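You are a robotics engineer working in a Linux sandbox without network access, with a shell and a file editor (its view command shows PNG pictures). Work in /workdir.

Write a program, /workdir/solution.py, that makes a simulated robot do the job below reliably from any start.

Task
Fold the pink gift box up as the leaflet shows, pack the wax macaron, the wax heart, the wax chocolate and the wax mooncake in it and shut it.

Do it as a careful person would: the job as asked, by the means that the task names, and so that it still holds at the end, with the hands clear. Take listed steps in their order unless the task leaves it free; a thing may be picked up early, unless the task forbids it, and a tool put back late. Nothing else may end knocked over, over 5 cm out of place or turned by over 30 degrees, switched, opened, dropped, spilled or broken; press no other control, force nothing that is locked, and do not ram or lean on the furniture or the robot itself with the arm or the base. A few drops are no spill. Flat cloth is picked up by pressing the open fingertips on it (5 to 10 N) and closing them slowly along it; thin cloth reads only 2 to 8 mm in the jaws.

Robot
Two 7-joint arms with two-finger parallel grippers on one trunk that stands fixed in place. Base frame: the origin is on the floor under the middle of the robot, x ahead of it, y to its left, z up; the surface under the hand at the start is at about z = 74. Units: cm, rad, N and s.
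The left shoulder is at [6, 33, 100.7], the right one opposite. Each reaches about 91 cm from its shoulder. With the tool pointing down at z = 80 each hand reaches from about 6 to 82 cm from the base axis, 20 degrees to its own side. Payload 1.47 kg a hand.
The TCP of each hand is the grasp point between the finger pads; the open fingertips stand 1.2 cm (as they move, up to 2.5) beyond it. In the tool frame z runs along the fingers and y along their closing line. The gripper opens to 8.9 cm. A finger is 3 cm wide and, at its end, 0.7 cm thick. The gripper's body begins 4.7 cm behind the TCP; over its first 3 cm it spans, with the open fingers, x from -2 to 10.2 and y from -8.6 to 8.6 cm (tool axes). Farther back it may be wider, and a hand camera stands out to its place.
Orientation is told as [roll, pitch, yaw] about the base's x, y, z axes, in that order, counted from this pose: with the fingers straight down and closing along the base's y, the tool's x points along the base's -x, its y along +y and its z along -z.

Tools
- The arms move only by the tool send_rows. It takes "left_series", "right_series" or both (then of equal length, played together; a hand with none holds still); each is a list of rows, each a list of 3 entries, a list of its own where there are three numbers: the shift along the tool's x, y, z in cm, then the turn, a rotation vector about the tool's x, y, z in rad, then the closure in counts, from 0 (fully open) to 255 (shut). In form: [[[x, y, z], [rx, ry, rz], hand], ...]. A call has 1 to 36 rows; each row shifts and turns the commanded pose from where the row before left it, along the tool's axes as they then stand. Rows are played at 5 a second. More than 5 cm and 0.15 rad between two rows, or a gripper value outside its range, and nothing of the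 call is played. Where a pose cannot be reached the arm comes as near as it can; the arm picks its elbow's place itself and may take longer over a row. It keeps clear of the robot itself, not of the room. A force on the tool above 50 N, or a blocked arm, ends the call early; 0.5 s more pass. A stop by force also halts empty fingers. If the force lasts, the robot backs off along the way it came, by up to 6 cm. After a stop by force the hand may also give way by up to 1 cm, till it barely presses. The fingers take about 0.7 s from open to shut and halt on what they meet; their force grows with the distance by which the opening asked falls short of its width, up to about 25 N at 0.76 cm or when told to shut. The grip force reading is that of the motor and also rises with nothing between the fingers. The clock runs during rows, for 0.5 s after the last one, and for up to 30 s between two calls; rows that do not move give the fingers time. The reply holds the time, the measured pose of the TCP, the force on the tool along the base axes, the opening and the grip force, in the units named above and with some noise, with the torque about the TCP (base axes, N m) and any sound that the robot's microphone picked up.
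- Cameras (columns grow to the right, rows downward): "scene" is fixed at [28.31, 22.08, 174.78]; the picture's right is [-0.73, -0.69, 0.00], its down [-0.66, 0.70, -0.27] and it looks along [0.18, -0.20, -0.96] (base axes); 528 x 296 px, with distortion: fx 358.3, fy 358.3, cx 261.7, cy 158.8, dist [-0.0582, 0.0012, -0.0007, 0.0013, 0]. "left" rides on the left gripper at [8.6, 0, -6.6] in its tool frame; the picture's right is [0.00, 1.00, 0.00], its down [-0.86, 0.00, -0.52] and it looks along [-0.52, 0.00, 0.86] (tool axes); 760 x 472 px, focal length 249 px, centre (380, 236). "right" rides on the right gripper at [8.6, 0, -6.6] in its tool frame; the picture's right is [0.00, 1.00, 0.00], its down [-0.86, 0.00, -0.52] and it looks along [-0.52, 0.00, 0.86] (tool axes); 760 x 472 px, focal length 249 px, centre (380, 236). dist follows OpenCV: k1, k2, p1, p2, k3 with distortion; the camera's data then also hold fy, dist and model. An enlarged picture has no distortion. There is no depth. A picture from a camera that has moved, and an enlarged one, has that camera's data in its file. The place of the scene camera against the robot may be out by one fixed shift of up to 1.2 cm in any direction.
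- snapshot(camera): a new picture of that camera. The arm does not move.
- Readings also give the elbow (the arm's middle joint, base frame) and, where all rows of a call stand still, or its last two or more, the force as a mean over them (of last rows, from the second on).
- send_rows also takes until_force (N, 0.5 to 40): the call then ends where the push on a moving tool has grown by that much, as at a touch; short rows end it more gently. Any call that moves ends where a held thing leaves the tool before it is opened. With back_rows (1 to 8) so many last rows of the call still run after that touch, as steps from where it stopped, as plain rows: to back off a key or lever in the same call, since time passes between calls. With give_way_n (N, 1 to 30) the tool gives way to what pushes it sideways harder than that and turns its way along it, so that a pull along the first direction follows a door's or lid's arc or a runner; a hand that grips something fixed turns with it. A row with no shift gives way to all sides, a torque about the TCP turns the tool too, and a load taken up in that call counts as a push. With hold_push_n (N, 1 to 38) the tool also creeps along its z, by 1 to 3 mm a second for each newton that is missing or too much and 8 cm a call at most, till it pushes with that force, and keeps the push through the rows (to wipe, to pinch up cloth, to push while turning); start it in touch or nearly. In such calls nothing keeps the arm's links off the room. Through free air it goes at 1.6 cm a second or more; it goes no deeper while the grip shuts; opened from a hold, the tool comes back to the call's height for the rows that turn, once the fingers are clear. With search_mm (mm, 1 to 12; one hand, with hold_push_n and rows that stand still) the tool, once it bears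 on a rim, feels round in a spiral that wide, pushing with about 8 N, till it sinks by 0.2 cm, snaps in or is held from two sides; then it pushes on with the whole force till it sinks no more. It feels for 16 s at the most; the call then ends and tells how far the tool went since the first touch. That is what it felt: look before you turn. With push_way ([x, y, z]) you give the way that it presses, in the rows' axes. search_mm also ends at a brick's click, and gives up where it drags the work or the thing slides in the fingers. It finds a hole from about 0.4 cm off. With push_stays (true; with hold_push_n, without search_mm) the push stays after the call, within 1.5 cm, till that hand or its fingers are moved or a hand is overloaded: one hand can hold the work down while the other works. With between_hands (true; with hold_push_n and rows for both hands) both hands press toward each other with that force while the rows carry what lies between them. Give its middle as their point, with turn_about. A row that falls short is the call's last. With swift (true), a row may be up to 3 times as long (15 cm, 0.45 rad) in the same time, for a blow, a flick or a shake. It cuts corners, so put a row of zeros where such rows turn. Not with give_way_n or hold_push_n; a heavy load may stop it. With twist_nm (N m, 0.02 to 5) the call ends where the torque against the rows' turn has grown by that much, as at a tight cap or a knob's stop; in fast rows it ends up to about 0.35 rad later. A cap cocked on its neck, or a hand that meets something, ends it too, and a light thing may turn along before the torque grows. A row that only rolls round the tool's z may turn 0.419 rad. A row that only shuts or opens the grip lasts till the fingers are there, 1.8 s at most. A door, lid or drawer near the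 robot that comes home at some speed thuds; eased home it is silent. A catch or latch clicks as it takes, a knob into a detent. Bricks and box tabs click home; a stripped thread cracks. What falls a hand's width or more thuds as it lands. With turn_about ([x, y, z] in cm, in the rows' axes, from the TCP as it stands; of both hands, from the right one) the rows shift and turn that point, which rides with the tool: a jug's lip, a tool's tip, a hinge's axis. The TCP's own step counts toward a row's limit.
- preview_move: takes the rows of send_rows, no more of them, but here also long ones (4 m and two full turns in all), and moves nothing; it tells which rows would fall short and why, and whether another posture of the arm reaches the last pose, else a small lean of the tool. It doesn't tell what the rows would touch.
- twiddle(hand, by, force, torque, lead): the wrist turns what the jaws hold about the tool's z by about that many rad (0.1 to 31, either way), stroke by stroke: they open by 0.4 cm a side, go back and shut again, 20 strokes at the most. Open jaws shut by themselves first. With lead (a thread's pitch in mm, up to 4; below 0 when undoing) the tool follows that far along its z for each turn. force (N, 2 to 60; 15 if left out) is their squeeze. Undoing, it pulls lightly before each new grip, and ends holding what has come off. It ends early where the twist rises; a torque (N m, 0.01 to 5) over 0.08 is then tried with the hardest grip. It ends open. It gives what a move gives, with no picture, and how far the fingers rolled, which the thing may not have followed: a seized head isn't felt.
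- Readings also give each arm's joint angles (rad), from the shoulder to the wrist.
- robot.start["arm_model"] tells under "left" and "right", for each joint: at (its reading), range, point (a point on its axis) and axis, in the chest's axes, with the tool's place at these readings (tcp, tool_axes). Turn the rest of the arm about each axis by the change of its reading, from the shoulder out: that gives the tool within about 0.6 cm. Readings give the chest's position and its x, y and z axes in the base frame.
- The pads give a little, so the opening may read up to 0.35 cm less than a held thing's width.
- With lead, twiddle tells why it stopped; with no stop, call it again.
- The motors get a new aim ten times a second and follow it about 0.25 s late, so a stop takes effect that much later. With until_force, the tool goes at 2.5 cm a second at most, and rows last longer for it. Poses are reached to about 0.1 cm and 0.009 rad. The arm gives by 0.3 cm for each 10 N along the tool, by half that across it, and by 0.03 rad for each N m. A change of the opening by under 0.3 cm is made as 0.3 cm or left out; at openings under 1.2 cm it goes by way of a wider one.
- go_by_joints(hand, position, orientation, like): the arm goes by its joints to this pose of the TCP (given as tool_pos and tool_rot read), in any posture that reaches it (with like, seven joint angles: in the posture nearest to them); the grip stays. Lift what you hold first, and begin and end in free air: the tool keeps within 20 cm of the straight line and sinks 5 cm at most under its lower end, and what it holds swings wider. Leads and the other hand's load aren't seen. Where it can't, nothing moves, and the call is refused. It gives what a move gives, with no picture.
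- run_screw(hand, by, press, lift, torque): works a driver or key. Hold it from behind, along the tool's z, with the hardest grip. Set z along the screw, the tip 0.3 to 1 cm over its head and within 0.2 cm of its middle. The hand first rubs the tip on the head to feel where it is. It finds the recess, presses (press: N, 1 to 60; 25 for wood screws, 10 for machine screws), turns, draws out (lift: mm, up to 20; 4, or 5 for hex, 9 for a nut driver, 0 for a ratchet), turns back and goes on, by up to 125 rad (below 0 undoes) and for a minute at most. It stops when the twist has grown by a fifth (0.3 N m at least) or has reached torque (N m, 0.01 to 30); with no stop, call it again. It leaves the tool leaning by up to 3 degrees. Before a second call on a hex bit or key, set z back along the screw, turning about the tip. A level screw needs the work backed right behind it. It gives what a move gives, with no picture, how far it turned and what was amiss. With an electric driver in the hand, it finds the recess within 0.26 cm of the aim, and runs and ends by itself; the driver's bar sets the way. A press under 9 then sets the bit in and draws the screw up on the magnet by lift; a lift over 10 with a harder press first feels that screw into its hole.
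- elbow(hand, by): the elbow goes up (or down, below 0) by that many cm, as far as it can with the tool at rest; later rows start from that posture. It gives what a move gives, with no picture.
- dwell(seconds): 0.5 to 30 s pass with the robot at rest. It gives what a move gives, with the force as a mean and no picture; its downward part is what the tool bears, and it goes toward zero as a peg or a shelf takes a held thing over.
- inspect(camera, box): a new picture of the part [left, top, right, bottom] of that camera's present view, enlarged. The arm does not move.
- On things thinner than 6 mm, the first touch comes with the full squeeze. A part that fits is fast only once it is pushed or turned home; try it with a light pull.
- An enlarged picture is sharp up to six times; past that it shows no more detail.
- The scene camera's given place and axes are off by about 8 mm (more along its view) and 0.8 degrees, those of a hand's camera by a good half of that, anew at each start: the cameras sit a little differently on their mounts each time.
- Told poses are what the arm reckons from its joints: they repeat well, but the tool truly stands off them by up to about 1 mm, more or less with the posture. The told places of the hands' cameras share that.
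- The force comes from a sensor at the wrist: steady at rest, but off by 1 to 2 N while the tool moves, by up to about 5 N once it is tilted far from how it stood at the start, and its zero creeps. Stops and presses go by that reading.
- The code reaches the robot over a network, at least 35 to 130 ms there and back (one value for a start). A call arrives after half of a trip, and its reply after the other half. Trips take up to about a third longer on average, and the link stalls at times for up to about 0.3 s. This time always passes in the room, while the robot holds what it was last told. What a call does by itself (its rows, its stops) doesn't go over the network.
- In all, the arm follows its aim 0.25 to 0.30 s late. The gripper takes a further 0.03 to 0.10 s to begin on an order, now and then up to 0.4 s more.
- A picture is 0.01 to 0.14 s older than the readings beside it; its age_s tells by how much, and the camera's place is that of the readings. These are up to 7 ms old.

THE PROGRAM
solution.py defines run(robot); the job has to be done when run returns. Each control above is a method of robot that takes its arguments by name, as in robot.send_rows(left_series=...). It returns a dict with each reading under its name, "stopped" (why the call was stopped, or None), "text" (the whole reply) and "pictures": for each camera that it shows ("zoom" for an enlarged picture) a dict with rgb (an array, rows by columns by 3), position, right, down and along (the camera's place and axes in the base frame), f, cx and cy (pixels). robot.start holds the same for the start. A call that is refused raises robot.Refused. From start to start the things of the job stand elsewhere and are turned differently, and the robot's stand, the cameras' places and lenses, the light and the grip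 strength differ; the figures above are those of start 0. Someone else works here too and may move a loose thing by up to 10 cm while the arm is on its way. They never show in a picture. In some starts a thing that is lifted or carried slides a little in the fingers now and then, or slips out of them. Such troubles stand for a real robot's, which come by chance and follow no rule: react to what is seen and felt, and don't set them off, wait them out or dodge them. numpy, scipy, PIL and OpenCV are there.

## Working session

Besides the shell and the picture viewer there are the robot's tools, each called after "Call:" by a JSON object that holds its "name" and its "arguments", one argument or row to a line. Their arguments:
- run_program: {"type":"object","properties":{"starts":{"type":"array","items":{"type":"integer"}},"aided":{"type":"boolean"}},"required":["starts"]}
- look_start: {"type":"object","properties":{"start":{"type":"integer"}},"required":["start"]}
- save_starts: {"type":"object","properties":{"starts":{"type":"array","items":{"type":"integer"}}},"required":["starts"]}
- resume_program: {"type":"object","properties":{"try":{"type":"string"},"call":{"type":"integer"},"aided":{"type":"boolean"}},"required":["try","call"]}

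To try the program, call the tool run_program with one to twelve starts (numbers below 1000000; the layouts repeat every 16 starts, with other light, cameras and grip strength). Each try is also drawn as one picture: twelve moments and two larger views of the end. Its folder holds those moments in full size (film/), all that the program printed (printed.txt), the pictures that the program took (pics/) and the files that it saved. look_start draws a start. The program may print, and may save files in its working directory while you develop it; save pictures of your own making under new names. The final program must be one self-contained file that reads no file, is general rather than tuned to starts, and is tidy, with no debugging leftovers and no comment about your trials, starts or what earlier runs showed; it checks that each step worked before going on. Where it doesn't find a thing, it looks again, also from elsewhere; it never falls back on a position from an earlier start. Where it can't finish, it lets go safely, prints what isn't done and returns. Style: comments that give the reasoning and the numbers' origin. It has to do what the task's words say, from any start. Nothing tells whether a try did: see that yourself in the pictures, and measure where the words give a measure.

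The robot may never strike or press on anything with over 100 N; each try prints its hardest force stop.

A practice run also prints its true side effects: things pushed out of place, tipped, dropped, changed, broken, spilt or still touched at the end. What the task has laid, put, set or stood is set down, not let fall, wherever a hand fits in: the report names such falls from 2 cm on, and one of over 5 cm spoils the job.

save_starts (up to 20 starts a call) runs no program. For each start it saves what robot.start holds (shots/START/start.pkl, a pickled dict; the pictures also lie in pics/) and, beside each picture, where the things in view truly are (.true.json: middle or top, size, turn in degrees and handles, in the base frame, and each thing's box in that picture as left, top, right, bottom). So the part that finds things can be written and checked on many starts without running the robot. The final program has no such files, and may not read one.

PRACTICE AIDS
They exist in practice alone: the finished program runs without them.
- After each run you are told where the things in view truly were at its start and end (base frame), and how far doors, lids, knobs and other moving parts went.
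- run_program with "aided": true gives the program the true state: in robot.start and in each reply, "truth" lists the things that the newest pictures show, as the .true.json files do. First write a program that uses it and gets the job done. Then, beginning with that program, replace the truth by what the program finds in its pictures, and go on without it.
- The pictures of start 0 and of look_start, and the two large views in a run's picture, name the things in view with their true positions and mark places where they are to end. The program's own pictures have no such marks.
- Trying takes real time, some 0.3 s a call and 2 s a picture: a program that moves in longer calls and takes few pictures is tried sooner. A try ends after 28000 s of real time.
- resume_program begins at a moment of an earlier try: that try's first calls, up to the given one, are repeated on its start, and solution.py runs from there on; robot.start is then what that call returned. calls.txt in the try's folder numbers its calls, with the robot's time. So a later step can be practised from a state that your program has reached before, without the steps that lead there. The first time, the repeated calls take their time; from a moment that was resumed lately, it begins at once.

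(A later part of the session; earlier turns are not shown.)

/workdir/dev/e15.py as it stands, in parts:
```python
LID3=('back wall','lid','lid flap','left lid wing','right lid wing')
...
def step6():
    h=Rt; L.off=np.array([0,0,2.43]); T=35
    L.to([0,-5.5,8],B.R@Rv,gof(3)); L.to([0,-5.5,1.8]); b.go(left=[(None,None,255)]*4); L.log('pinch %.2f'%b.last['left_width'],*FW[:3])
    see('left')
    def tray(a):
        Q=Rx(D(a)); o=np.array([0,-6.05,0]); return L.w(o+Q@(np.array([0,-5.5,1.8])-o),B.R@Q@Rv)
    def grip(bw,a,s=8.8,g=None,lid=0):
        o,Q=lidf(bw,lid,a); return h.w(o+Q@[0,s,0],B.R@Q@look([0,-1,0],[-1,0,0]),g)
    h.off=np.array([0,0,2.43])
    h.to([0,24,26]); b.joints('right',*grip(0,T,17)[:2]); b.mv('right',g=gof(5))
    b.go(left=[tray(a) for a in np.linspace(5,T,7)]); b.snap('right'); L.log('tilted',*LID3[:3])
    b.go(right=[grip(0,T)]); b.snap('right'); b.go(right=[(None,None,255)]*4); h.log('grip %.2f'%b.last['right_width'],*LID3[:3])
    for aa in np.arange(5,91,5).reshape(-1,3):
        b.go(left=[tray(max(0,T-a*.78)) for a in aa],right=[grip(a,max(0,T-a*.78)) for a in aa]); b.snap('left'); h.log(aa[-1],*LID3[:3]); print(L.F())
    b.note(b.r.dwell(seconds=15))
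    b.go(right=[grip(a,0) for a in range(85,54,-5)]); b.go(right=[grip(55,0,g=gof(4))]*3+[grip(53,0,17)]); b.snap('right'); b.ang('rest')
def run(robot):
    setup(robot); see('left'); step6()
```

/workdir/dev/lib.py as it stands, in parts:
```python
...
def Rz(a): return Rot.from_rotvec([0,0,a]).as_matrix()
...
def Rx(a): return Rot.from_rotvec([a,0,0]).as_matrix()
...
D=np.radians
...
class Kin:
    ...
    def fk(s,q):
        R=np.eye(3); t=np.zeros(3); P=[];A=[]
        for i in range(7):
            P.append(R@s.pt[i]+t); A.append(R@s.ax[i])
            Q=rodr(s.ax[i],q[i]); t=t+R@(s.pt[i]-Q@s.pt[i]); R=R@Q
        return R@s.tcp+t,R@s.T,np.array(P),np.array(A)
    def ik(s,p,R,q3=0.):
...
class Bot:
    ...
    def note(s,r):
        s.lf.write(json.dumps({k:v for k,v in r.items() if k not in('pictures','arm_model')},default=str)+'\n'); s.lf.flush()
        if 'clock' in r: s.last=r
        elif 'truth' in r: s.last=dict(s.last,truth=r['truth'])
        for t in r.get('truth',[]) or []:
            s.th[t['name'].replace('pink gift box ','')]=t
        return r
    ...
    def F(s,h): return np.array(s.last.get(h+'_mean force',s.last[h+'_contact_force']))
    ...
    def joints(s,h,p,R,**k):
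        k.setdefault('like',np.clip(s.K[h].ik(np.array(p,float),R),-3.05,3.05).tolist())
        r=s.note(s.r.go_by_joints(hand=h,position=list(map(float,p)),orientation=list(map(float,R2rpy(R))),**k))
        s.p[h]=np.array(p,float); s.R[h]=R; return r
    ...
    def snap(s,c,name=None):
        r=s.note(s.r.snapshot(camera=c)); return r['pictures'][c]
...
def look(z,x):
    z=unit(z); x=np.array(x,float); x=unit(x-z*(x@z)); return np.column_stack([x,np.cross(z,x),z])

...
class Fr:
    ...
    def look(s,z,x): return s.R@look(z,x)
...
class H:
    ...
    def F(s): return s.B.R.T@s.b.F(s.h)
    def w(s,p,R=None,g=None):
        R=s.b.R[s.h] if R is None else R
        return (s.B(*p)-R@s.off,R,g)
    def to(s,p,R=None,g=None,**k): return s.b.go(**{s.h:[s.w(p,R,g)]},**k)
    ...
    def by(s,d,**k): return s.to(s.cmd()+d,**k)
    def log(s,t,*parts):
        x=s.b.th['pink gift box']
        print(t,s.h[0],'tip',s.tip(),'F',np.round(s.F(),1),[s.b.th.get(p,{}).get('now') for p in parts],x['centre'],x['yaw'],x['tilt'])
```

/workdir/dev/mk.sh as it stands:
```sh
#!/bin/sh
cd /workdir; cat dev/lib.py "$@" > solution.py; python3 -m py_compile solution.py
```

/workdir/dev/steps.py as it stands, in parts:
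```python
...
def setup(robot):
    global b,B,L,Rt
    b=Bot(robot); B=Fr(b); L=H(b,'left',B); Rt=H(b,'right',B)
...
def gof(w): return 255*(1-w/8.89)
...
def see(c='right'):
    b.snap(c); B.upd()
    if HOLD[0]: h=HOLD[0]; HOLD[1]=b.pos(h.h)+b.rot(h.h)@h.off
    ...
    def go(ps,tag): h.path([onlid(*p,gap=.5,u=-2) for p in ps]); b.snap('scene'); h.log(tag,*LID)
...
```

Call:
{"name": "resume_program", "arguments": {
  "try": "034_start2",
  "call": 218,
  "aided": true
}}

```text
start 2: the program crashed; ended at 318 s after 22 calls; force stops 0; side effects: sweet box front is still touched; sweet box inner is still touched; picture: runs/051_start2/film.png
truly, at the start (base frame, cm): pink gift box middle [48.9, -6.1, 74.1], turned 177.0 degrees; wax macaron middle [53.3, 21.7, 75.0], turned -23.0 degrees; pink gift box inside top [48.9, -6.3, 74.3], turned 177.0 degrees; wax heart middle [69.8, 13.6, 74.9], turned -86.0 degrees; wax chocolate middle [51.3, -37.0, 74.8], turned 177.0 degrees; wax mooncake middle [69.6, -29.9, 74.9], turned -21.0 degrees; core pin middle [47.0, 30.5, 77.3], turned -90.0 degrees; pink gift box inner wall middle [49.5, 6.3, 74.1], turned to 0.0 degrees (shut 90.0, open 0.0); pink gift box right lid wing middle [39.5, -21.1, 74.1], turned to 0.0 degrees (shut 90.0, open 0.0); pink gift box wall top middle [49.4, 4.1, 74.1], turned to -0.0 degrees (shut 90.0, open 0.0); pink gift box right front ear middle [39.7, 2.4, 74.1], turned to -0.0 degrees (shut 90.0, open 0.0); pink gift box lid middle [48.1, -21.3, 74.1], turned to -0.0 degrees (shut 90.0, open 0.0); pink gift box front wall middle [49.3, 1.8, 74.1], turned to -0.0 degrees (shut 90.0, open 0.0); core pin middle [47.0, 34.5, 77.3], turned -90.0 degrees; pink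 gift box lid flap middle [47.7, -28.2, 74.1], turned to 0.0 degrees (shut 90.0, open 0.0); pink gift box right back ear middle [38.9, -13.4, 74.1], turned to 0.0 degrees (shut 90.0, open 0.0)
truly, at the end (base frame, cm): pink gift box middle [52.6, -4.6, 74.2], turned 180.0 degrees; wax macaron middle [53.3, 21.7, 75.0], turned -23.0 degrees; pink gift box inside top [52.6, -4.7, 74.3], turned 180.0 degrees; wax heart middle [69.8, 13.6, 74.9], turned -86.0 degrees; wax chocolate middle [51.3, -37.0, 74.8], turned 177.0 degrees; wax mooncake middle [69.6, -29.9, 74.9], turned -21.0 degrees; pink gift box wall top middle [52.6, 1.0, 78.1], turned to 87.1 degrees (shut 90.0, open 0.0); pink gift box inner wall middle [52.6, 0.7, 76.2], turned to 93.6 degrees (shut 90.0, open 0.0); pink gift box front wall middle [52.6, 1.4, 76.1], turned to 89.8 degrees (shut 90.0, open 0.0); pink gift box left front ear middle [57.8, 1.0, 76.1], turned to 89.5 degrees (shut 90.0, open 0.0); pink gift box left side middle [60.2, -4.6, 76.1], turned to 88.9 degrees (shut 90.0, open 0.0); pink gift box right side middle [44.9, -4.5, 76.1], turned to 88.9 degrees (shut 90.0, open 0.0); pink gift box left back ear middle [58.0, -10.5, 76.1], turned to 80.5 degrees (shut 90.0, open 0.0); pink gift box right back ear middle [47.0, -10.5, 76.1], turned to 79.0 degrees (shut 90.0, open 0.0); pink gift box back wall middle [52.5, -12.4, 74.2], turned to 0.0 degrees (shut 90.0, open 0.0); pink gift box left lid wing middle [61.1, -20.0, 74.1], turned to 0.0 degrees (shut 90.0, open 0.0)
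truly, parts that move: pink gift box inner wall turns from 90 (shut) to 0 (open) degrees: 0 at the start, 0 to 93.6 on the way, 93.6 at the end; pink gift box right lid wing turns from 90 (shut) to 0 (open) degrees: 0 at the start, 0 to 0.1 on the way, 0.1 at the end; pink gift box wall top turns from 90 (shut) to 0 (open) degrees: -0 at the start, -0 to 87.4 on the way, 87.1 at the end; pink gift box right front ear turns from 90 (shut) to 0 (open) degrees: -0 at the start, -0 to -0 on the way, -0 at the end; pink gift box lid turns from 90 (shut) to 0 (open) degrees: -0 at the start, -0 to -0 on the way, 0 at the end; pink gift box front wall turns from 90 (shut) to 0 (open) degrees: -0 at the start, -0 to 89.8 on the way, 89.8 at the end; pink gift box lid flap turns from 90 (shut) to 0 (open) degrees: 0 at the start, 0 to 0 on the way, 0 at the end; pink gift box right back ear turns from 90 (shut) to 0 (open) degrees: 0 at the start, 0 to 79 on the way, 79 at the end
 180.0 35
15 r tip [-3.88 22.85 18.44] F [-0.4  0.1 -0.5] [-0.6, -0.0, 0.0] [52.6, -4.0, 76.4] 180.0 23
[ 0.1 -0.8  0.5]
30 r tip [-3.15 22.79 16.92] F [-0.  -0.1 -0.1] [-0.6, -0.0, 0.0] [52.6, -4.4, 75.3] 180.0 11
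[ 0.1 -0.4  1.4]
45 r tip [-2.79 22.67 15.03] F [ 0.1  0.1 -0.1] [-0.0, 0.0, 0.0] [52.6, -4.6, 74.2] 180.0 0
[-0.5 -0.5  0.9]
60 r tip [-5.9  22.48 16.26] F [0.  0.1 0.1] [0.1, 0.0, 0.0] [52.5, -4.6, 74.2] 180.0 0
[-0.  -0.7  0.2]
clock: 318.0
left_tool_pos: [52.59, 0.98, 78.31]
left_tool_rot: [0.002, -0.002, -3.14]
left_contact_force: [0.7, 0.1, 2.5]
left_wrist_torque: [-0.08, 0.21, 0.04]
left_width: 0.95
left_finger_force: 28.4
left_joint angles: [0.845, 0.574, -0.271, 1.833, 0.216, 0.763, 0.461]
left_elbow: [20.41, 18.79, 122.48]
right_tool_pos: [61.24, -26.9, 92.95]
right_tool_rot: [-0.017, -0.105, 1.656]
right_contact_force: [-0.2, -0.1, 0.1]
right_wrist_torque: [0.01, -0.04, 0.0]
right_width: 0.0
right_finger_force: 22.7
right_joint angles: [3.03, -1.187, -2.077, 0.492, 2.283, -1.648, -1.326]
right_elbow: [34.48, -31.5, 109.3]
right hand out of reach, approached as far as the arm can: row 3 (row 3: joint 1, 6 at its end (1 is at the shoulder); short by 0.7 cm and 0.052 rad)
left joints allow a turn about the tool's z of: [4.189, -2.967]
right joints allow a turn about the tool's z of: [4.363, -1.745]
chest position: [0.01, -0.01, 100.7]
chest axes: [[1.0, 0.0001, 0.0], [-0.0001, 1.0, 0.0], [0.0, 0.0, 1.0]]
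hardest press of base, trunk or arm so far: 55 N
stops so far: 1
Traceback (most recent call last):
  File "solution.py", line 336, in run
    setup(robot); see('left'); step6()
                               ~~~~~^^
  File "solution.py", line 332, in step6
    b.go(left=[tray(max(0,T-a*.78)) for a in aa],right=[grip(a,max(0,T-a*.78)) for a in aa]); b.snap('left'); h.log(aa[-1],*LID3[:3]); print(L.F())
    ~~~~^^^^^^^^^^^^^^^^^^^^^^^^^^^^^^^^^^^^^^^^^^^^^^^^^^^^^^^^^^^^^^^^^^^^^^^^^^^^^^^^^^^^
  File "solution.py", line 81, in go
    if 'out of reach' in r['text'] or 'blocked' in r['text'] or 'passed its limit' in r['text']: print(r['text']); raise SystemError('stop')
                                                                                                                   ^^^^^^^^^^^^^^^^^^^^^^^^^
SystemError: stop
```

```bash
cd /workdir; head -20 runs/051_start2/printed.txt; python3 - <<'E'
import json
for i,l in enumerate(open('runs/051_start2/log.jsonl')):
    r=json.loads(l)
    if 'clock' in r: print(i,r['clock'],r['right_tool_pos'],r['right_tool_rot'],r['right_joint angles'],r['stopped'],[x[:140] for x in r['text'].split('\n') if 'reach' in x or 'meet' in x or 'hardest' in x][:2])
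E
```

```text
pinch 0.95 l tip [ 0.04 -5.41  1.86] F [-0.1 -0.5  0.2] [89.6, 87.4, 93.3] [52.6, -4.4, 74.2] 180.0 0
   >> the right forearm leant on something, up to 43 N
   >> the right forearm leant on something, up to 41 N
   >> the right forearm leant on something, up to 33 N
tilted l tip [ 0.04 -6.56  1.83] F [-0.1 -0.5  0. ] [-0.6, 0.0, 0.0] [52.5, -3.3, 77.5] 180.0 35
   >> the right forearm leant on something, up to 23 N
grip 0.00 r tip [-5.11 22.89 19.75] F [-0.3 -0.  -0. ] [-0.6, 0.0, 0.0] [52.5, -3.3, 77.5] 180.0 35
15 r tip [-3.88 22.85 18.44] F [-0.4  0.1 -0.5] [-0.6, -0.0, 0.0] [52.6, -4.0, 76.4] 180.0 23
[ 0.1 -0.8  0.5]
30 r tip [-3.15 22.79 16.92] F [-0.  -0.1 -0.1] [-0.6, -0.0, 0.0] [52.6, -4.4, 75.3] 180.0 11
[ 0.1 -0.4  1.4]
45 r tip [-2.79 22.67 15.03] F [ 0.1  0.1 -0.1] [-0.0, 0.0, 0.0] [52.6, -4.6, 74.2] 180.0 0
[-0.5 -0.5  0.9]
60 r tip [-5.9  22.48 16.26] F [0.  0.1 0.1] [0.1, 0.0, 0.0] [52.5, -4.6, 74.2] 180.0 0
[-0.  -0.7  0.2]
clock: 318.0
left_tool_pos: [52.59, 0.98, 78.31]
left_tool_rot: [0.002, -0.002, -3.14]
left_contact_force: [0.7, 0.1, 2.5]
left_wrist_torque: [-0.08, 0.21, 0.04]
0 297.2 [43.07, -18.54, 89.82] [-0.667, -0.105, 1.655] [1.403, -0.26, -0.616, 2.717, 1.6, -0.475, 0.522] None []
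2 298.6 [43.07, -18.55, 89.82] [-0.667, -0.105, 1.655] [1.401, -0.26, -0.616, 2.717, 1.6, -0.475, 0.522] None []
3 300.6 [43.07, -18.54, 89.82] [-0.667, -0.105, 1.655] [1.401, -0.26, -0.616, 2.717, 1.6, -0.475, 0.522] None []
4 302.4 [43.07, -18.54, 89.82] [-0.667, -0.105, 1.655] [1.401, -0.26, -0.616, 2.717, 1.6, -0.475, 0.522] None []
6 304.2 [51.09, -28.53, 101.99] [-0.666, -0.098, 1.657] [1.623, -0.606, -1.072, 2.171, 2.114, -0.799, -0.592] None ['hardest press of base, trunk or arm so far: 42 N']
7 305.1 [51.21, -28.51, 102.15] [-0.672, -0.098, 1.656] [1.623, -0.604, -1.068, 2.169, 2.11, -0.798, -0.588] stopped (right hand): the arm was blocked (forearm on something outside); the commanded pose is now the measured one ['hardest press of base, trunk or arm so far: 55 N']
8 306.2 [51.16, -28.38, 102.1] [-0.674, -0.096, 1.662] [1.62, -0.602, -1.061, 2.175, 2.108, -0.796, -0.586] None ['hardest press of base, trunk or arm so far: 55 N']
9 308.3 [51.19, -28.4, 102.09] [-0.674, -0.096, 1.662] [1.62, -0.602, -1.063, 2.175, 2.108, -0.794, -0.586] None ['hardest press of base, trunk or arm so far: 55 N']
11 309.5 [56.22, -27.58, 95.65] [-0.672, -0.105, 1.658] [1.922, -0.475, -1.475, 2.142, 2.026, -0.574, -0.499] None ['hardest press of base, trunk or arm so far: 55 N']
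13 311.3 [56.22, -27.62, 95.64] [-0.672, -0.103, 1.658] [1.918, -0.473, -1.473, 2.143, 2.026, -0.572, -0.497] None ['hardest press of base, trunk or arm so far: 55 N']
14 312.5 [55.1, -27.56, 94.42] [-0.613, -0.1, 1.653] [1.962, -0.513, -1.499, 2.135, 2.049, -0.634, -0.527] None ['hardest press of base, trunk or arm so far: 55 N']
16 313.8 [54.49, -27.5, 92.97] [-0.557, -0.098, 1.653] [2.025, -0.559, -1.548, 2.115, 2.061, -0.682, -0.555] None ['hardest press of base, trunk or arm so far: 55 N']
18 315.1 [54.26, -27.38, 91.16] [-0.492, -0.099, 1.656] [2.108, -0.623, -1.618, 2.077, 2.065, -0.738, -0.585] None ['hardest press of base, trunk or arm so far: 55 N']
20 316.5 [57.97, -27.17, 92.61] [-0.229, -0.103, 1.655] [2.48, -0.939, -1.752, 1.499, 2.154, -1.223, -0.885] None ['hardest press of base, trunk or arm so far: 55 N']
22 318.0 [61.24, -26.9, 92.95] [-0.017, -0.105, 1.656] [3.03, -1.187, -2.077, 0.492, 2.283, -1.648, -1.326] None ['right hand out of reach, approached as far as the arm can: row 3 (row 3: joint 1, 6 at its end (1 is at the shoulder); short by 0.7 cm and 0', 'hardest press of base, trunk or arm so far: 55 N']
```

```bash
cd /workdir; cat > /tmp/k.py <<'E'
exec(open('dev/lib.py').read())
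K=Kin(None,'right')
def show(q,t=''):
    x,X,P,A=K.fk(np.array(q)); print(t,'q',np.array(q),'elb',P[3],'j6',P[5],'j7',P[6],'tcp',x)
show([1.623, -0.606, -1.072, 2.171, 2.114, -0.799, -0.592],'hit')
def lidf(bw,lid=0,a=0):
    Q=Rx(D(a)); o=np.array([0,-6.05,0]); p=np.array([0,5.9,.15])+Rx(D(bw))@[0,3.9,0]
    return o+Q@(p-o),Q@Rx(D(bw+lid))
for yc in(-4.4,4):
  for bw,a,s in((0,35,17),(0,35,8.8),(45,0,8.8),(53,0,17),(90,0,8.8)):
    o,Q=lidf(bw,0,a); BR=Rz(np.pi); R=BR@Q@look([0,-1,0],[-1,0,0]); p=np.array([52.6,yc,74])+BR@(o+Q@[0,s,0])-R[:,2]*2.43
    show(K.ik(p,R),f'{yc} {bw} {a} {s}')
E
python3 /tmp/k.py
```

```text
hit q [ 1.62 -0.61 -1.07  2.17  2.11 -0.8  -0.59] elb [ 11.37 -47.36 126.21] j6 [ 38.94 -25.68 124.46] j7 [ 42.04 -30.67 113.63] tcp [ 51.16 -28.7  101.92]
-4.4 0 35 17 q [-0.28  0.2   0.    2.06  0.93  1.38 -0.71] elb [ 16.62 -36.   128.35] j6 [ 46.83 -44.53 112.59] j7 [ 52.59 -39.43 102.96] tcp [ 52.59 -27.17  94.38]
-4.4 0 35 8.8 q [-0.11  0.25  0.    2.14  1.06  1.21 -0.76] elb [ 18.2  -34.38 127.82] j6 [ 47.08 -37.66 108.09] j7 [ 52.6  -32.71  98.24] tcp [ 52.6  -20.45  89.66]
-4.4 45 0 8.8 q [-0.05  0.28  0.    2.17  0.98  1.02 -0.73] elb [ 19.19 -33.6  127.38] j6 [ 46.93 -34.87 105.87] j7 [ 52.6  -31.58  95.43] tcp [ 52.6  -21.    84.85]
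-4.4 53 0 17 q [-0.08  0.1   0.    2.13  0.73  1.11 -0.49] elb [ 14.09 -33.68 129.34] j6 [ 45.88 -36.35 114.63] j7 [ 52.6  -33.35 104.74] tcp [ 52.6  -24.34  92.78]
-4.4 90 0 8.8 q [ 0.45  0.24  0.    1.96 -0.    0.94  0.45] elb [ 16.8  -27.74 127.93] j6 [ 45.77 -13.63 113.95] j7 [ 52.6  -10.3  104.25] tcp [ 52.6  -10.3   89.28]
4 0 35 17 q [-0.08  0.15  0.    2.13  1.04  1.24 -0.65] elb [ 15.68 -33.8  128.84] j6 [ 46.54 -36.34 112.27] j7 [ 52.6  -31.03 102.95] tcp [ 52.6  -18.76  94.36]
4 0 35 8.8 q [ 0.09  0.24  0.    2.16  1.18  1.08 -0.7 ] elb [ 18.08 -31.94 127.89] j6 [ 46.81 -29.43 107.83] j7 [ 52.6  -24.31  98.24] tcp [ 52.6  -12.05  89.66]
4 45 0 8.8 q [ 0.15  0.29  0.    2.17  1.09  0.91 -0.66] elb [ 19.27 -30.96 127.27] j6 [ 46.58 -26.76 105.57] j7 [ 52.6  -23.19  95.43] tcp [ 52.6  -12.6   84.85]
4 53 0 17 q [ 0.11  0.1   0.    2.14  0.8   0.99 -0.37] elb [ 14.04 -32.1  129.35] j6 [ 45.51 -28.58 114.16] j7 [ 52.59 -24.95 104.75] tcp [ 52.59 -15.94  92.79]
4 90 0 8.8 q [ 0.59  0.37  0.    1.78 -0.    0.99  0.59] elb [ 18.87 -24.41 126.13] j6 [ 46.28  -6.12 113.95] j7 [ 52.6   -1.9  104.25] tcp [52.6  -1.9  89.28]
```

View /workdir/runs/051_start2/film.png

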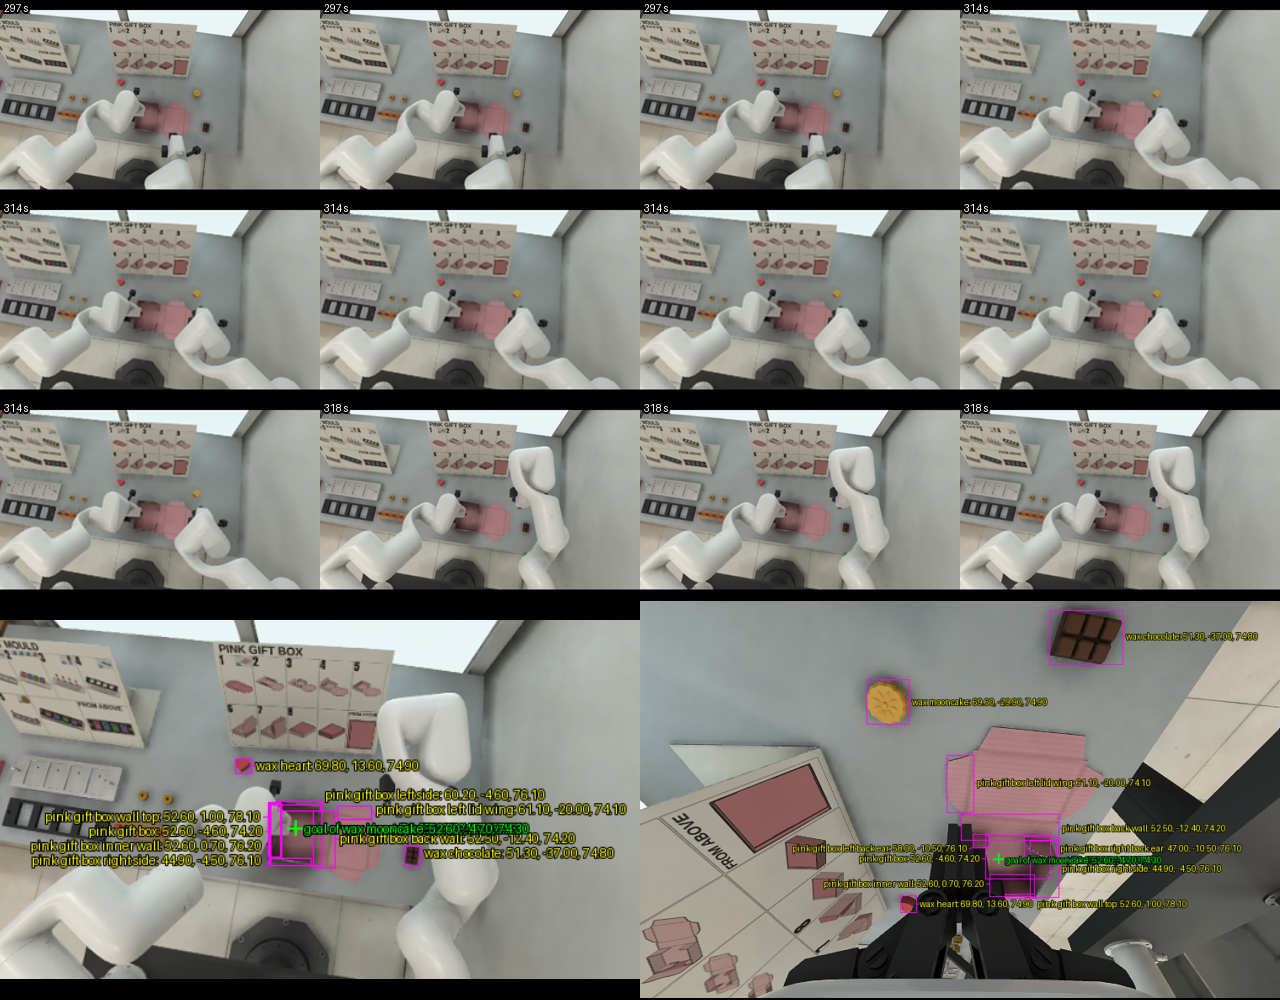

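```bash
cd /workdir; python3 - <<'E'
s=open('dev/e15.py').read()
s=s.replace("    see('left')\n    def tray","    L.by([0,-6,.3],step=1.5); L.by([0,0,-.3]); see('left')\n    def tray")
s=s.replace("h.to([0,24,26]); b.joints('right',*grip(0,T,17)[:2])","b.joints('right',B(2,20,26),B.R@Rv); b.joints('right',*grip(0,T,17)[:2])")
open('dev/e15.py','w').write(s)
E
dev/mk.sh dev/steps.py dev/e15.py
```

```text
(no output)
```

Call:
{"name": "resume_program", "arguments": {
  "try": "034_start2",
  "call": 218,
  "aided": true
}}

```text
start 2: the program ran to its end; ended at 344 s after 31 calls; force stops 0; side effects: sweet box front is still touched; sweet box inner is still touched; picture: runs/052_start2/film.png
truly, at the start (base frame, cm): pink gift box middle [48.9, -6.1, 74.1], turned 177.0 degrees; wax macaron middle [53.3, 21.7, 75.0], turned -23.0 degrees; pink gift box inside top [48.9, -6.3, 74.3], turned 177.0 degrees; wax heart middle [69.8, 13.6, 74.9], turned -86.0 degrees; wax chocolate middle [51.3, -37.0, 74.8], turned 177.0 degrees; wax mooncake middle [69.6, -29.9, 74.9], turned -21.0 degrees; core pin middle [47.0, 30.5, 77.3], turned -90.0 degrees; pink gift box inner wall middle [49.5, 6.3, 74.1], turned to 0.0 degrees (shut 90.0, open 0.0); pink gift box right lid wing middle [39.5, -21.1, 74.1], turned to 0.0 degrees (shut 90.0, open 0.0); pink gift box wall top middle [49.4, 4.1, 74.1], turned to -0.0 degrees (shut 90.0, open 0.0); pink gift box right front ear middle [39.7, 2.4, 74.1], turned to -0.0 degrees (shut 90.0, open 0.0); pink gift box lid middle [48.1, -21.3, 74.1], turned to -0.0 degrees (shut 90.0, open 0.0); pink gift box front wall middle [49.3, 1.8, 74.1], turned to -0.0 degrees (shut 90.0, open 0.0); core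 pin middle [47.0, 34.5, 77.3], turned -90.0 degrees; pink gift box lid flap middle [47.7, -28.2, 74.1], turned to 0.0 degrees (shut 90.0, open 0.0); pink gift box right back ear middle [38.9, -13.4, 74.1], turned to 0.0 degrees (shut 90.0, open 0.0)
truly, at the end (base frame, cm): pink gift box middle [52.7, 1.5, 74.2], turned 180.0 degrees; wax macaron middle [53.3, 21.7, 75.0], turned -23.0 degrees; pink gift box inside top [52.7, 1.3, 74.3], turned 180.0 degrees; wax heart middle [69.8, 13.6, 74.9], turned -86.0 degrees; wax mooncake middle [69.6, -29.9, 74.9], turned -21.0 degrees; pink gift box wall top middle [52.7, 7.0, 78.1], turned to 85.5 degrees (shut 90.0, open 0.0); pink gift box inner wall middle [52.7, 6.7, 76.2], turned to 95.2 degrees (shut 90.0, open 0.0); pink gift box front wall middle [52.7, 7.4, 76.1], turned to 89.7 degrees (shut 90.0, open 0.0); pink gift box left front ear middle [58.0, 7.0, 76.2], turned to 89.5 degrees (shut 90.0, open 0.0); pink gift box lid flap middle [52.7, -15.5, 86.0], turned to -0.3 degrees (shut 90.0, open 0.0); pink gift box right side middle [45.0, 1.5, 76.1], turned to 88.7 degrees (shut 90.0, open 0.0); pink gift box left side middle [60.4, 1.5, 76.2], turned to 88.7 degrees (shut 90.0, open 0.0); pink gift box right back ear middle [47.2, -4.3, 76.1], turned to 84.8 degrees (shut 90.0, open 0.0); pink gift box left back ear middle [58.2, -4.3, 76.2], turned to 84.8 degrees (shut 90.0, open 0.0); pink gift box back wall middle [52.7, -5.8, 75.6], turned to 46.3 degrees (shut 90.0, open 0.0); pink gift box lid middle [52.7, -10.8, 81.0], turned to 1.0 degrees (shut 90.0, open 0.0)
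truly, parts that move: pink gift box inner wall turns from 90 (shut) to 0 (open) degrees: 0 at the start, 0 to 95.2 on the way, 95.2 at the end; pink gift box right lid wing turns from 90 (shut) to 0 (open) degrees: 0 at the start, 0 to 0.1 on the way, 0.1 at the end; pink gift box wall top turns from 90 (shut) to 0 (open) degrees: -0 at the start, -0 to 87.5 on the way, 85.5 at the end; pink gift box right front ear turns from 90 (shut) to 0 (open) degrees: -0 at the start, -0 to -0 on the way, -0 at the end; pink gift box lid turns from 90 (shut) to 0 (open) degrees: -0 at the start, -0.6 to 9.2 on the way, 1 at the end; pink gift box front wall turns from 90 (shut) to 0 (open) degrees: -0 at the start, -0 to 90.6 on the way, 89.7 at the end; pink gift box lid flap turns from 90 (shut) to 0 (open) degrees: 0 at the start, -1.2 to 0 on the way, -0.3 at the end; pink gift box right back ear turns from 90 (shut) to 0 (open) degrees: 0 at the start, 0 to 84.8 on the way, 84.8 at the end
pinch 0.95 l tip [ 0.08 -5.48  1.84] F [-0.1 -0.3  0.2] [89.5, 87.5, 93.3] [52.6, -4.4, 74.2] 180.0 0
tilted l tip [ 0.04 -6.51  1.79] F [-0.1 -0.7  0.2] [0.2, 0.1, 0.0] [52.7, 2.7, 77.5] 180.0 35
grip 0.27 r tip [-0.   14.05 14.26] F [ 0.3 -0.3 -0.4] [0.2, -0.6, -0.2] [52.7, 2.7, 77.6] 180.0 35
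15 r tip [-0.02 14.89 12.78] F [ 0.7  0.4 -0.3] [0.2, 4.8, -0.2] [52.7, 2.1, 76.7] 180.0 25
[-0.2 -1.2  0.8]
30 r tip [-0.07 15.2  11.  ] F [ 0.2  2.9 -0.4] [0.2, 8.0, -0.5] [52.7, 1.8, 75.6] 180.0 13
[-0.3 -3.3  1. ]
45 r tip [-0.04 15.07  9.15] F [ 0.3  2.5 -0.2] [0.2, 9.1, -1.2] [52.7, 1.6, 74.3] 180.0 2
[ 0.1 -3.4  1.2]
60 r tip [-0.07 12.39 11.18] F [ 0.   2.8 -0.1] [0.2, 5.9, -0.8] [52.7, 1.6, 74.3] 180.0 1
[-0.  -3.   1.2]
75 r tip [-0.03  9.35 12.36] F [-0.4  2.4  0.1] [0.2, 4.3, -0.8] [52.7, 1.6, 74.2] 180.0 0
[ 0.8 -2.5  1.9]
90 r tip [-0.03  6.02 12.87] F [-0.4  1.7  0.3] [0.2, 3.1, -0.9] [52.7, 1.5, 74.2] 180.0 0
[-0.  -2.5  0.5]
rest box [52.7, 1.5, 74.2] 180.0 0 {'wt': 85.5, 'iw': 95.2, 'fw': 89.7, 'lfe': 89.5, 'rs': 88.7, 'ls': 88.7, 'rbe': 84.8, 'lbe': 84.8, 'bw': 46.3}
```

```bash
cd /workdir; tail -2 runs/052_start2/calls.txt; python3 - <<'E'
s=open('dev/e15.py').read()
s=s[:s.index('def run(')]
open('dev/s6.py','w').write(s)
E
cat > dev/e16.py <<'E'
def wing(sg,bw,top=112,gam=10):
    h=Rt; nm=('left' if sg<0 else 'right')+' lid wing'; o,Q=lidf(bw,0); h.off=np.array([0,0,2.43])
    lg=lambda t:(b.snap('right'),h.log('%s w%.2f LF%s'%(t,b.last['right_width'],L.F()),nm,*LID3[:3]))
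    def P(th,s=7.6,g=None):
        r=np.array([sg*np.cos(D(th)),0,np.sin(D(th))]); z=-np.cos(D(gam))*np.array([0,1,0])-np.sin(D(gam))*r
        return h.w(o+Q@(np.array([sg*7.25,7.6,0])+2.3*r-z*(s-7.6)),B.R@Q@look(z,r),g)
    b.joints('right',*P(0,17)[:2]); b.go(right=[P(0,17,gof(3.5)),P(0)]); lg('at'); b.go(right=[(None,None,255)]*4)
    for aa in((10,20,30),(45,60),(75,90),(100,),(top,)):
        b.go(right=[P(a) for a in aa]); lg(aa[-1])
    b.note(b.r.dwell(seconds=15))
    b.go(right=[P(a) for a in(100,90,80,70)]+[P(70,g=gof(2))]*3+[P(70,15)]); lg('rest')
    def S(u,w,na=-.7,s=7.6):
        return h.w(o+Q@[sg*u,s,na+w/2],B.R@Q@look([0,-1,0],[sg,0,0]),gof(w))
    b.go(right=[S(11.5,2.6,s=15),S(11.5,2.6)],astep=.14)
    for u in(9.5,8.5,7.5,6.5,5.5):
        b.go(right=[S(u,2.6,-.7 if u>8 else -.35)],step=.5); lg('u%.1f'%u)
    for w in(1.8,1.3):
        b.go(right=[S(5.3,w,-.2)]*2); lg('sq')
    b.note(b.r.dwell(seconds=15))
    b.go(right=[S(5.3,2.6,-.5)]*2+[S(10.5,2.6,-.6),S(10.5,2.6,-.6,17)],step=1); lg('rest')
def run(robot):
    setup(robot); see('left'); b.g['left']=255; L.by([0,0,-.5]); L.log('press')
    wing(1,46.5); wing(-1,46.5)
E
dev/mk.sh dev/steps.py dev/s6.py dev/e16.py
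```

```text
248 344.3 s send_rows
249 344.4 s snapshot
```

Call:
{"name": "resume_program", "arguments": {
  "try": "052_start2",
  "call": 249,
  "aided": true
}}

```text
start 2: the program crashed; ended at 357 s after 9 calls; force stops 0; side effects: sweet box front is still touched; sweet box inner is still touched; sweet box right dust is still touched; picture: runs/053_start2/film.png
truly, at the start (base frame, cm): pink gift box middle [48.9, -6.1, 74.1], turned 177.0 degrees; wax macaron middle [53.3, 21.7, 75.0], turned -23.0 degrees; pink gift box inside top [48.9, -6.3, 74.3], turned 177.0 degrees; wax heart middle [69.8, 13.6, 74.9], turned -86.0 degrees; wax chocolate middle [51.3, -37.0, 74.8], turned 177.0 degrees; wax mooncake middle [69.6, -29.9, 74.9], turned -21.0 degrees; core pin middle [47.0, 30.5, 77.3], turned -90.0 degrees; pink gift box inner wall middle [49.5, 6.3, 74.1], turned to 0.0 degrees (shut 90.0, open 0.0); pink gift box right lid wing middle [39.5, -21.1, 74.1], turned to 0.0 degrees (shut 90.0, open 0.0); pink gift box wall top middle [49.4, 4.1, 74.1], turned to -0.0 degrees (shut 90.0, open 0.0); pink gift box right front ear middle [39.7, 2.4, 74.1], turned to -0.0 degrees (shut 90.0, open 0.0); pink gift box lid middle [48.1, -21.3, 74.1], turned to -0.0 degrees (shut 90.0, open 0.0); pink gift box front wall middle [49.3, 1.8, 74.1], turned to -0.0 degrees (shut 90.0, open 0.0); core pin middle [47.0, 34.5, 77.3], turned -90.0 degrees; pink gift box lid flap middle [47.7, -28.2, 74.1], turned to 0.0 degrees (shut 90.0, open 0.0); pink gift box right back ear middle [38.9, -13.4, 74.1], turned to 0.0 degrees (shut 90.0, open 0.0)
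truly, at the end (base frame, cm): pink gift box middle [52.9, 1.4, 74.2], turned 180.0 degrees; wax macaron middle [53.3, 21.7, 75.0], turned -23.0 degrees; pink gift box inside top [52.9, 1.2, 74.3], turned 180.0 degrees; wax heart middle [69.8, 13.6, 74.9], turned -86.0 degrees; wax chocolate middle [51.3, -37.0, 74.8], turned 177.0 degrees; wax mooncake middle [69.6, -29.9, 74.9], turned -21.0 degrees; pink gift box wall top middle [53.0, 6.9, 78.1], turned to 85.5 degrees (shut 90.0, open 0.0); pink gift box inner wall middle [53.0, 6.6, 76.2], turned to 95.2 degrees (shut 90.0, open 0.0); pink gift box front wall middle [53.0, 7.3, 76.1], turned to 89.6 degrees (shut 90.0, open 0.0); pink gift box right lid wing middle [44.6, -10.6, 81.6], turned to 38.7 degrees (shut 90.0, open 0.0); pink gift box left front ear middle [58.2, 6.9, 76.1], turned to 89.5 degrees (shut 90.0, open 0.0); pink gift box right side middle [45.2, 1.4, 76.1], turned to 88.7 degrees (shut 90.0, open 0.0); pink gift box left side middle [60.6, 1.3, 76.1], turned to 88.7 degrees (shut 90.0, open 0.0); pink gift box lid flap middle [52.9, -15.9, 85.8], turned to -0.3 degrees (shut 90.0, open 0.0); pink gift box lid middle [52.9, -11.1, 80.8], turned to 2.2 degrees (shut 90.0, open 0.0); pink gift box right back ear middle [47.5, -4.4, 76.1], turned to 84.4 degrees (shut 90.0, open 0.0)
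truly, parts that move: pink gift box inner wall turns from 90 (shut) to 0 (open) degrees: 0 at the start, 0 to 95.2 on the way, 95.2 at the end; pink gift box right lid wing turns from 90 (shut) to 0 (open) degrees: 0 at the start, 0 to 38.7 on the way, 38.7 at the end; pink gift box wall top turns from 90 (shut) to 0 (open) degrees: -0 at the start, -0 to 87.5 on the way, 85.5 at the end; pink gift box right front ear turns from 90 (shut) to 0 (open) degrees: -0 at the start, -0 to -0 on the way, -0 at the end; pink gift box lid turns from 90 (shut) to 0 (open) degrees: -0 at the start, -0.6 to 9.2 on the way, 2.2 at the end; pink gift box front wall turns from 90 (shut) to 0 (open) degrees: -0 at the start, -0 to 90.6 on the way, 89.6 at the end; pink gift box lid flap turns from 90 (shut) to 0 (open) degrees: 0 at the start, -1.2 to 0 on the way, -0.3 at the end; pink gift box right back ear turns from 90 (shut) to 0 (open) degrees: 0 at the start, 0 to 84.8 on the way, 84.4 at the end
press l tip [-0.05 -5.46  1.82] F [ 1.6 -1.6  7.8] [] [52.8, 1.4, 74.1] 180.0 0
at w3.50 LF[ 2.4 -0.6  7.5] r tip [ 9.53 13.82  8.48] F [ 0.2 -0.1 -0.4] [0.1, 45.5, 0.8, -0.3] [52.9, 1.4, 74.1] 180.0 0
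30 w0.30 LF[-0.9 -0.2  6. ] r tip [ 9.25 12.94  9.26] F [ 1.  -0.1 -0.4] [29.4, 45.5, 1.0, -0.3] [52.9, 1.4, 74.2] 180.0 0
clock: 357.0
left_tool_pos: [52.85, 6.88, 78.24]
left_tool_rot: [0.003, 0.012, -3.14]
left_contact_force: [2.7, -0.2, 6.0]
left_wrist_torque: [-0.1, -0.05, 0.01]
left_width: 0.95
left_finger_force: 28.2
left_joint angles: [0.78, 0.492, -0.286, 1.977, 0.208, 0.688, 0.368]
left_elbow: [20.0, 21.22, 124.12]
right_tool_pos: [43.39, -12.75, 85.24]
right_tool_rot: [0.602, 0.314, -0.637]
right_contact_force: [-1.0, 0.5, -0.4]
right_wrist_torque: [0.08, -0.04, 0.13]
right_width: 0.3
right_finger_force: 25.1
right_joint angles: [-1.241, -0.693, 1.435, 2.553, 1.588, 1.236, 3.056]
right_elbow: [5.0, -14.11, 123.7]
right hand out of reach, approached as far as the arm can: row 3 (row 3: joint 7 at its end (1 is at the shoulder); short by 0.4 cm and 0.105 rad)
right joints allow a turn about the tool's z of: [0.0, -6.109]
chest position: [-0.02, -0.01, 100.7]
chest axes: [[1.0, 0.0, 0.0001], [0.0, 1.0, 0.0], [-0.0001, 0.0, 1.0]]
Traceback (most recent call last):
  File "solution.py", line 357, in run
    wing(1,46.5); wing(-1,46.5)
    ~~~~^^^^^^^^
  File "solution.py", line 343, in wing
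    b.go(right=[P(a) for a in aa]); lg(aa[-1])
    ~~~~^^^^^^^^^^^^^^^^^^^^^^^^^^
  File "solution.py", line 81, in go
    if 'out of reach' in r['text'] or 'blocked' in r['text'] or 'passed its limit' in r['text']: print(r['text']); raise SystemError('stop')
                                                                                                                   ^^^^^^^^^^^^^^^^^^^^^^^^^
SystemError: stop
```

```bash
cd /workdir; python3 - <<'E'
import json
for i,l in enumerate(open('runs/053_start2/log.jsonl')):
    r=json.loads(l)
    if 'clock' in r: print(i,r['clock'],r['right_tool_pos'],r['right_tool_rot'],r['right_joint angles'],r['right_elbow'])
E
cat > /tmp/k.py <<'E'
exec(open('dev/lib.py').read())
K=Kin(None,'right')
def show(q,t=''):
    x,X,P,A=K.fk(np.array(q)); print(t,'q',np.array(q),'elb',P[3],'j6',P[5],'tcp',x)
def lidf(bw,lid=0,a=0):
    Q=Rx(D(a)); o=np.array([0,-6.05,0]); p=np.array([0,5.9,.15])+Rx(D(bw))@[0,3.9,0]
    return o+Q@(p-o),Q@Rx(D(bw+lid))
BR=Rz(np.pi); o,Q=lidf(46)
for xc in(52.6,46):
 for sg in(1,-1):
  for gam in(0,10):
   for th in(0,60,112):
    r=np.array([sg*np.cos(D(th)),0,np.sin(D(th))]); z=-np.cos(D(gam))*np.array([0,1,0])-np.sin(D(gam))*r
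    R=BR@Q@look(z,r); p=np.array([xc,1.5,74])+BR@(o+Q@(np.array([sg*7.25,7.6,0])+2.3*r))-R[:,2]*2.43
    show(K.ik(p,R),f'{xc} {sg} {gam} {th}')
E
python3 /tmp/k.py
```

```text
0 344.4 [52.78, -18.38, 92.74] [-0.649, 0.0, 3.141] [0.031, 0.099, 0.023, 2.138, 0.782, 1.023, -0.408] [14.09, -32.6, 129.32]
2 345.2 [52.74, -18.35, 92.74] [-0.649, 0.0, -3.142] [0.031, 0.099, 0.024, 2.138, 0.782, 1.023, -0.408] [14.09, -32.6, 129.32]
3 349.2 [41.06, -20.35, 90.93] [0.763, -0.124, -0.119] [-0.019, -0.33, 0.024, 2.693, 1.065, 0.89, 2.461] [1.5, -32.79, 130.09]
4 350.9 [42.75, -13.96, 84.22] [0.763, -0.124, -0.119] [0.115, -0.045, 0.138, 2.623, 1.412, 0.674, 2.248] [9.81, -31.79, 130.19]
6 352.8 [42.71, -13.92, 84.19] [0.763, -0.124, -0.117] [0.115, -0.045, 0.14, 2.623, 1.412, 0.674, 2.248] [9.81, -31.79, 130.19]
7 354.5 [43.09, -12.93, 85.15] [0.653, 0.213, -0.508] [0.14, -0.07, 0.185, 2.597, 1.272, 0.604, 2.958] [8.99, -31.61, 130.3]
9 357.0 [43.39, -12.75, 85.24] [0.602, 0.314, -0.637] [-1.241, -0.693, 1.435, 2.553, 1.588, 1.236, 3.056] [5.0, -14.11, 123.7]
52.6 1 0 0 q [0.17 0.04 0.   2.51 1.16 0.84 2.39] elb [ 12.44 -31.87 129.74] j6 [ 37.49 -27.48 105.52] tcp [ 43.05 -14.08  84.17]
52.6 1 0 60 q [ 0.2   0.04  0.    2.47  1.14  0.84 -2.78] elb [ 12.4  -31.68 129.74] j6 [ 38.32 -26.31 106.65] tcp [ 44.19 -12.65  85.56]
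52.6 1 0 112 q [ 0.19  0.1   0.    2.4   1.12  0.86 -1.86] elb [ 13.93 -31.44 129.35] j6 [ 40.26 -26.28 106.69] tcp [ 46.21 -12.54  85.65]
52.6 1 10 0 q [ 0.25 -0.04  0.    2.63  1.43  0.68  2.23] elb [  9.82 -32.04 130.2 ] j6 [ 33.77 -26.04 105.22] tcp [ 42.63 -14.05  84.14]
52.6 1 10 60 q [ 0.33 -0.04  0.    2.53  1.08  0.63 -2.63] elb [  9.85 -31.7  130.19] j6 [ 35.34 -23.06 107.62] tcp [ 43.99 -12.36  85.78]
52.6 1 10 112 q [ 0.25  0.1   0.    2.34  0.88  0.83 -1.61] elb [ 13.84 -30.98 129.35] j6 [ 41.05 -23.96 108.27] tcp [ 46.37 -12.24  85.9 ]
52.6 -1 0 0 q [ 0.09  0.55  0.    1.79  0.97  0.99 -0.55] elb [ 25.75 -31.16 122.89] j6 [ 55.65 -28.38 104.66] tcp [ 62.15 -14.09  84.17]
52.6 -1 0 60 q [ 0.12  0.5   0.    1.83  0.98  0.98 -1.57] elb [ 24.47 -30.73 123.93] j6 [ 54.42 -27.05 105.94] tcp [ 61.   -12.64  85.55]
52.6 -1 0 112 q [ 0.13  0.44  0.    1.92  1.    0.96 -2.5 ] elb [ 23.09 -30.74 124.97] j6 [ 52.49 -26.84 106.15] tcp [ 58.98 -12.54  85.66]
52.6 -1 10 0 q [ 0.07  0.68  0.    1.56  0.83  1.22 -0.44] elb [ 28.55 -31.52 120.07] j6 [ 60.07 -29.45 104.71] tcp [ 62.57 -14.05  84.14]
52.6 -1 10 60 q [ 0.16  0.53  0.    1.73  0.75  1.03 -1.37] elb [ 25.08 -29.96 123.34] j6 [ 56.15 -25.   107.71] tcp [ 61.21 -12.36  85.78]
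52.6 -1 10 112 q [ 0.21  0.37  0.    1.98  0.87  0.78 -2.36] elb [ 21.15 -29.76 126.12] j6 [ 50.26 -23.53 107.47] tcp [ 58.83 -12.24  85.9 ]
46 1 0 0 q [ 0.22 -0.15  0.    2.73  1.21  0.81  2.37] elb [  6.78 -32.83 130.46] j6 [ 30.99 -27.41 105.59] tcp [ 36.45 -14.08  84.17]
46 1 0 60 q [ 0.26 -0.15  0.    2.69  1.19  0.81 -2.8 ] elb [  6.76 -32.8  130.46] j6 [ 31.8  -26.25 106.71] tcp [ 37.6  -12.64  85.55]
46 1 0 112 q [ 0.24 -0.09  0.    2.62  1.18  0.82 -1.89] elb [  8.5  -32.39 130.36] j6 [ 33.79 -26.16 106.79] tcp [ 39.61 -12.54  85.65]
46 1 10 0 q [ 0.32 -0.25  0.    2.84  1.49  0.64  2.22] elb [  3.9  -33.69 130.38] j6 [ 27.2  -26.03 105.24] tcp [ 36.03 -14.05  84.14]
46 1 10 60 q [ 0.41 -0.24  0.    2.75  1.12  0.58 -2.6 ] elb [  4.2  -33.78 130.4 ] j6 [ 28.66 -23.17 107.53] tcp [ 37.39 -12.36  85.78]
46 1 10 112 q [ 0.31 -0.09  0.    2.56  0.93  0.78 -1.62] elb [  8.43 -32.22 130.36] j6 [ 34.47 -23.92 108.3 ] tcp [ 39.77 -12.24  85.9 ]
46 -1 0 0 q [ 0.12  0.37  0.    2.06  1.04  0.93 -0.63] elb [ 21.47 -31.21 126.07] j6 [ 49.43 -27.97 105.04] tcp [ 55.55 -14.08  84.17]
46 -1 0 60 q [ 0.15  0.32  0.    2.1   1.05  0.92 -1.65] elb [ 20.   -30.9  126.89] j6 [ 48.14 -26.68 106.3 ] tcp [ 54.4  -12.65  85.55]
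46 -1 0 112 q [ 0.16  0.26  0.    2.18  1.06  0.9  -2.58] elb [ 18.53 -30.97 127.63] j6 [ 46.21 -26.5  106.47] tcp [ 52.39 -12.54  85.65]
46 -1 10 0 q [ 0.08  0.49  0.    1.88  0.88  1.13 -0.52] elb [ 24.34 -31.46 124.09] j6 [ 53.77 -28.99 105.09] tcp [ 55.97 -14.05  84.14]
46 -1 10 60 q [ 0.19  0.34  0.    2.01  0.8   0.94 -1.43] elb [ 20.46 -30.23 126.57] j6 [ 49.71 -24.63 107.96] tcp [ 54.61 -12.36  85.78]
46 -1 10 112 q [ 0.25  0.19  0.    2.23  0.95  0.72 -2.41] elb [ 16.41 -30.31 128.46] j6 [ 43.84 -23.21 107.71] tcp [ 52.23 -12.24  85.9 ]
```

```bash
cd /workdir; sed -i 's/B.R@Q@look(z,r),g)/B.R@Q@look(z,-sg*r),g)/; s/look(\[0,-1,0\],\[sg,0,0\])/look([0,-1,0],[-1,0,0])/' dev/e16.py; dev/mk.sh dev/steps.py dev/s6.py dev/e16.py
```

```text
(no output)
```

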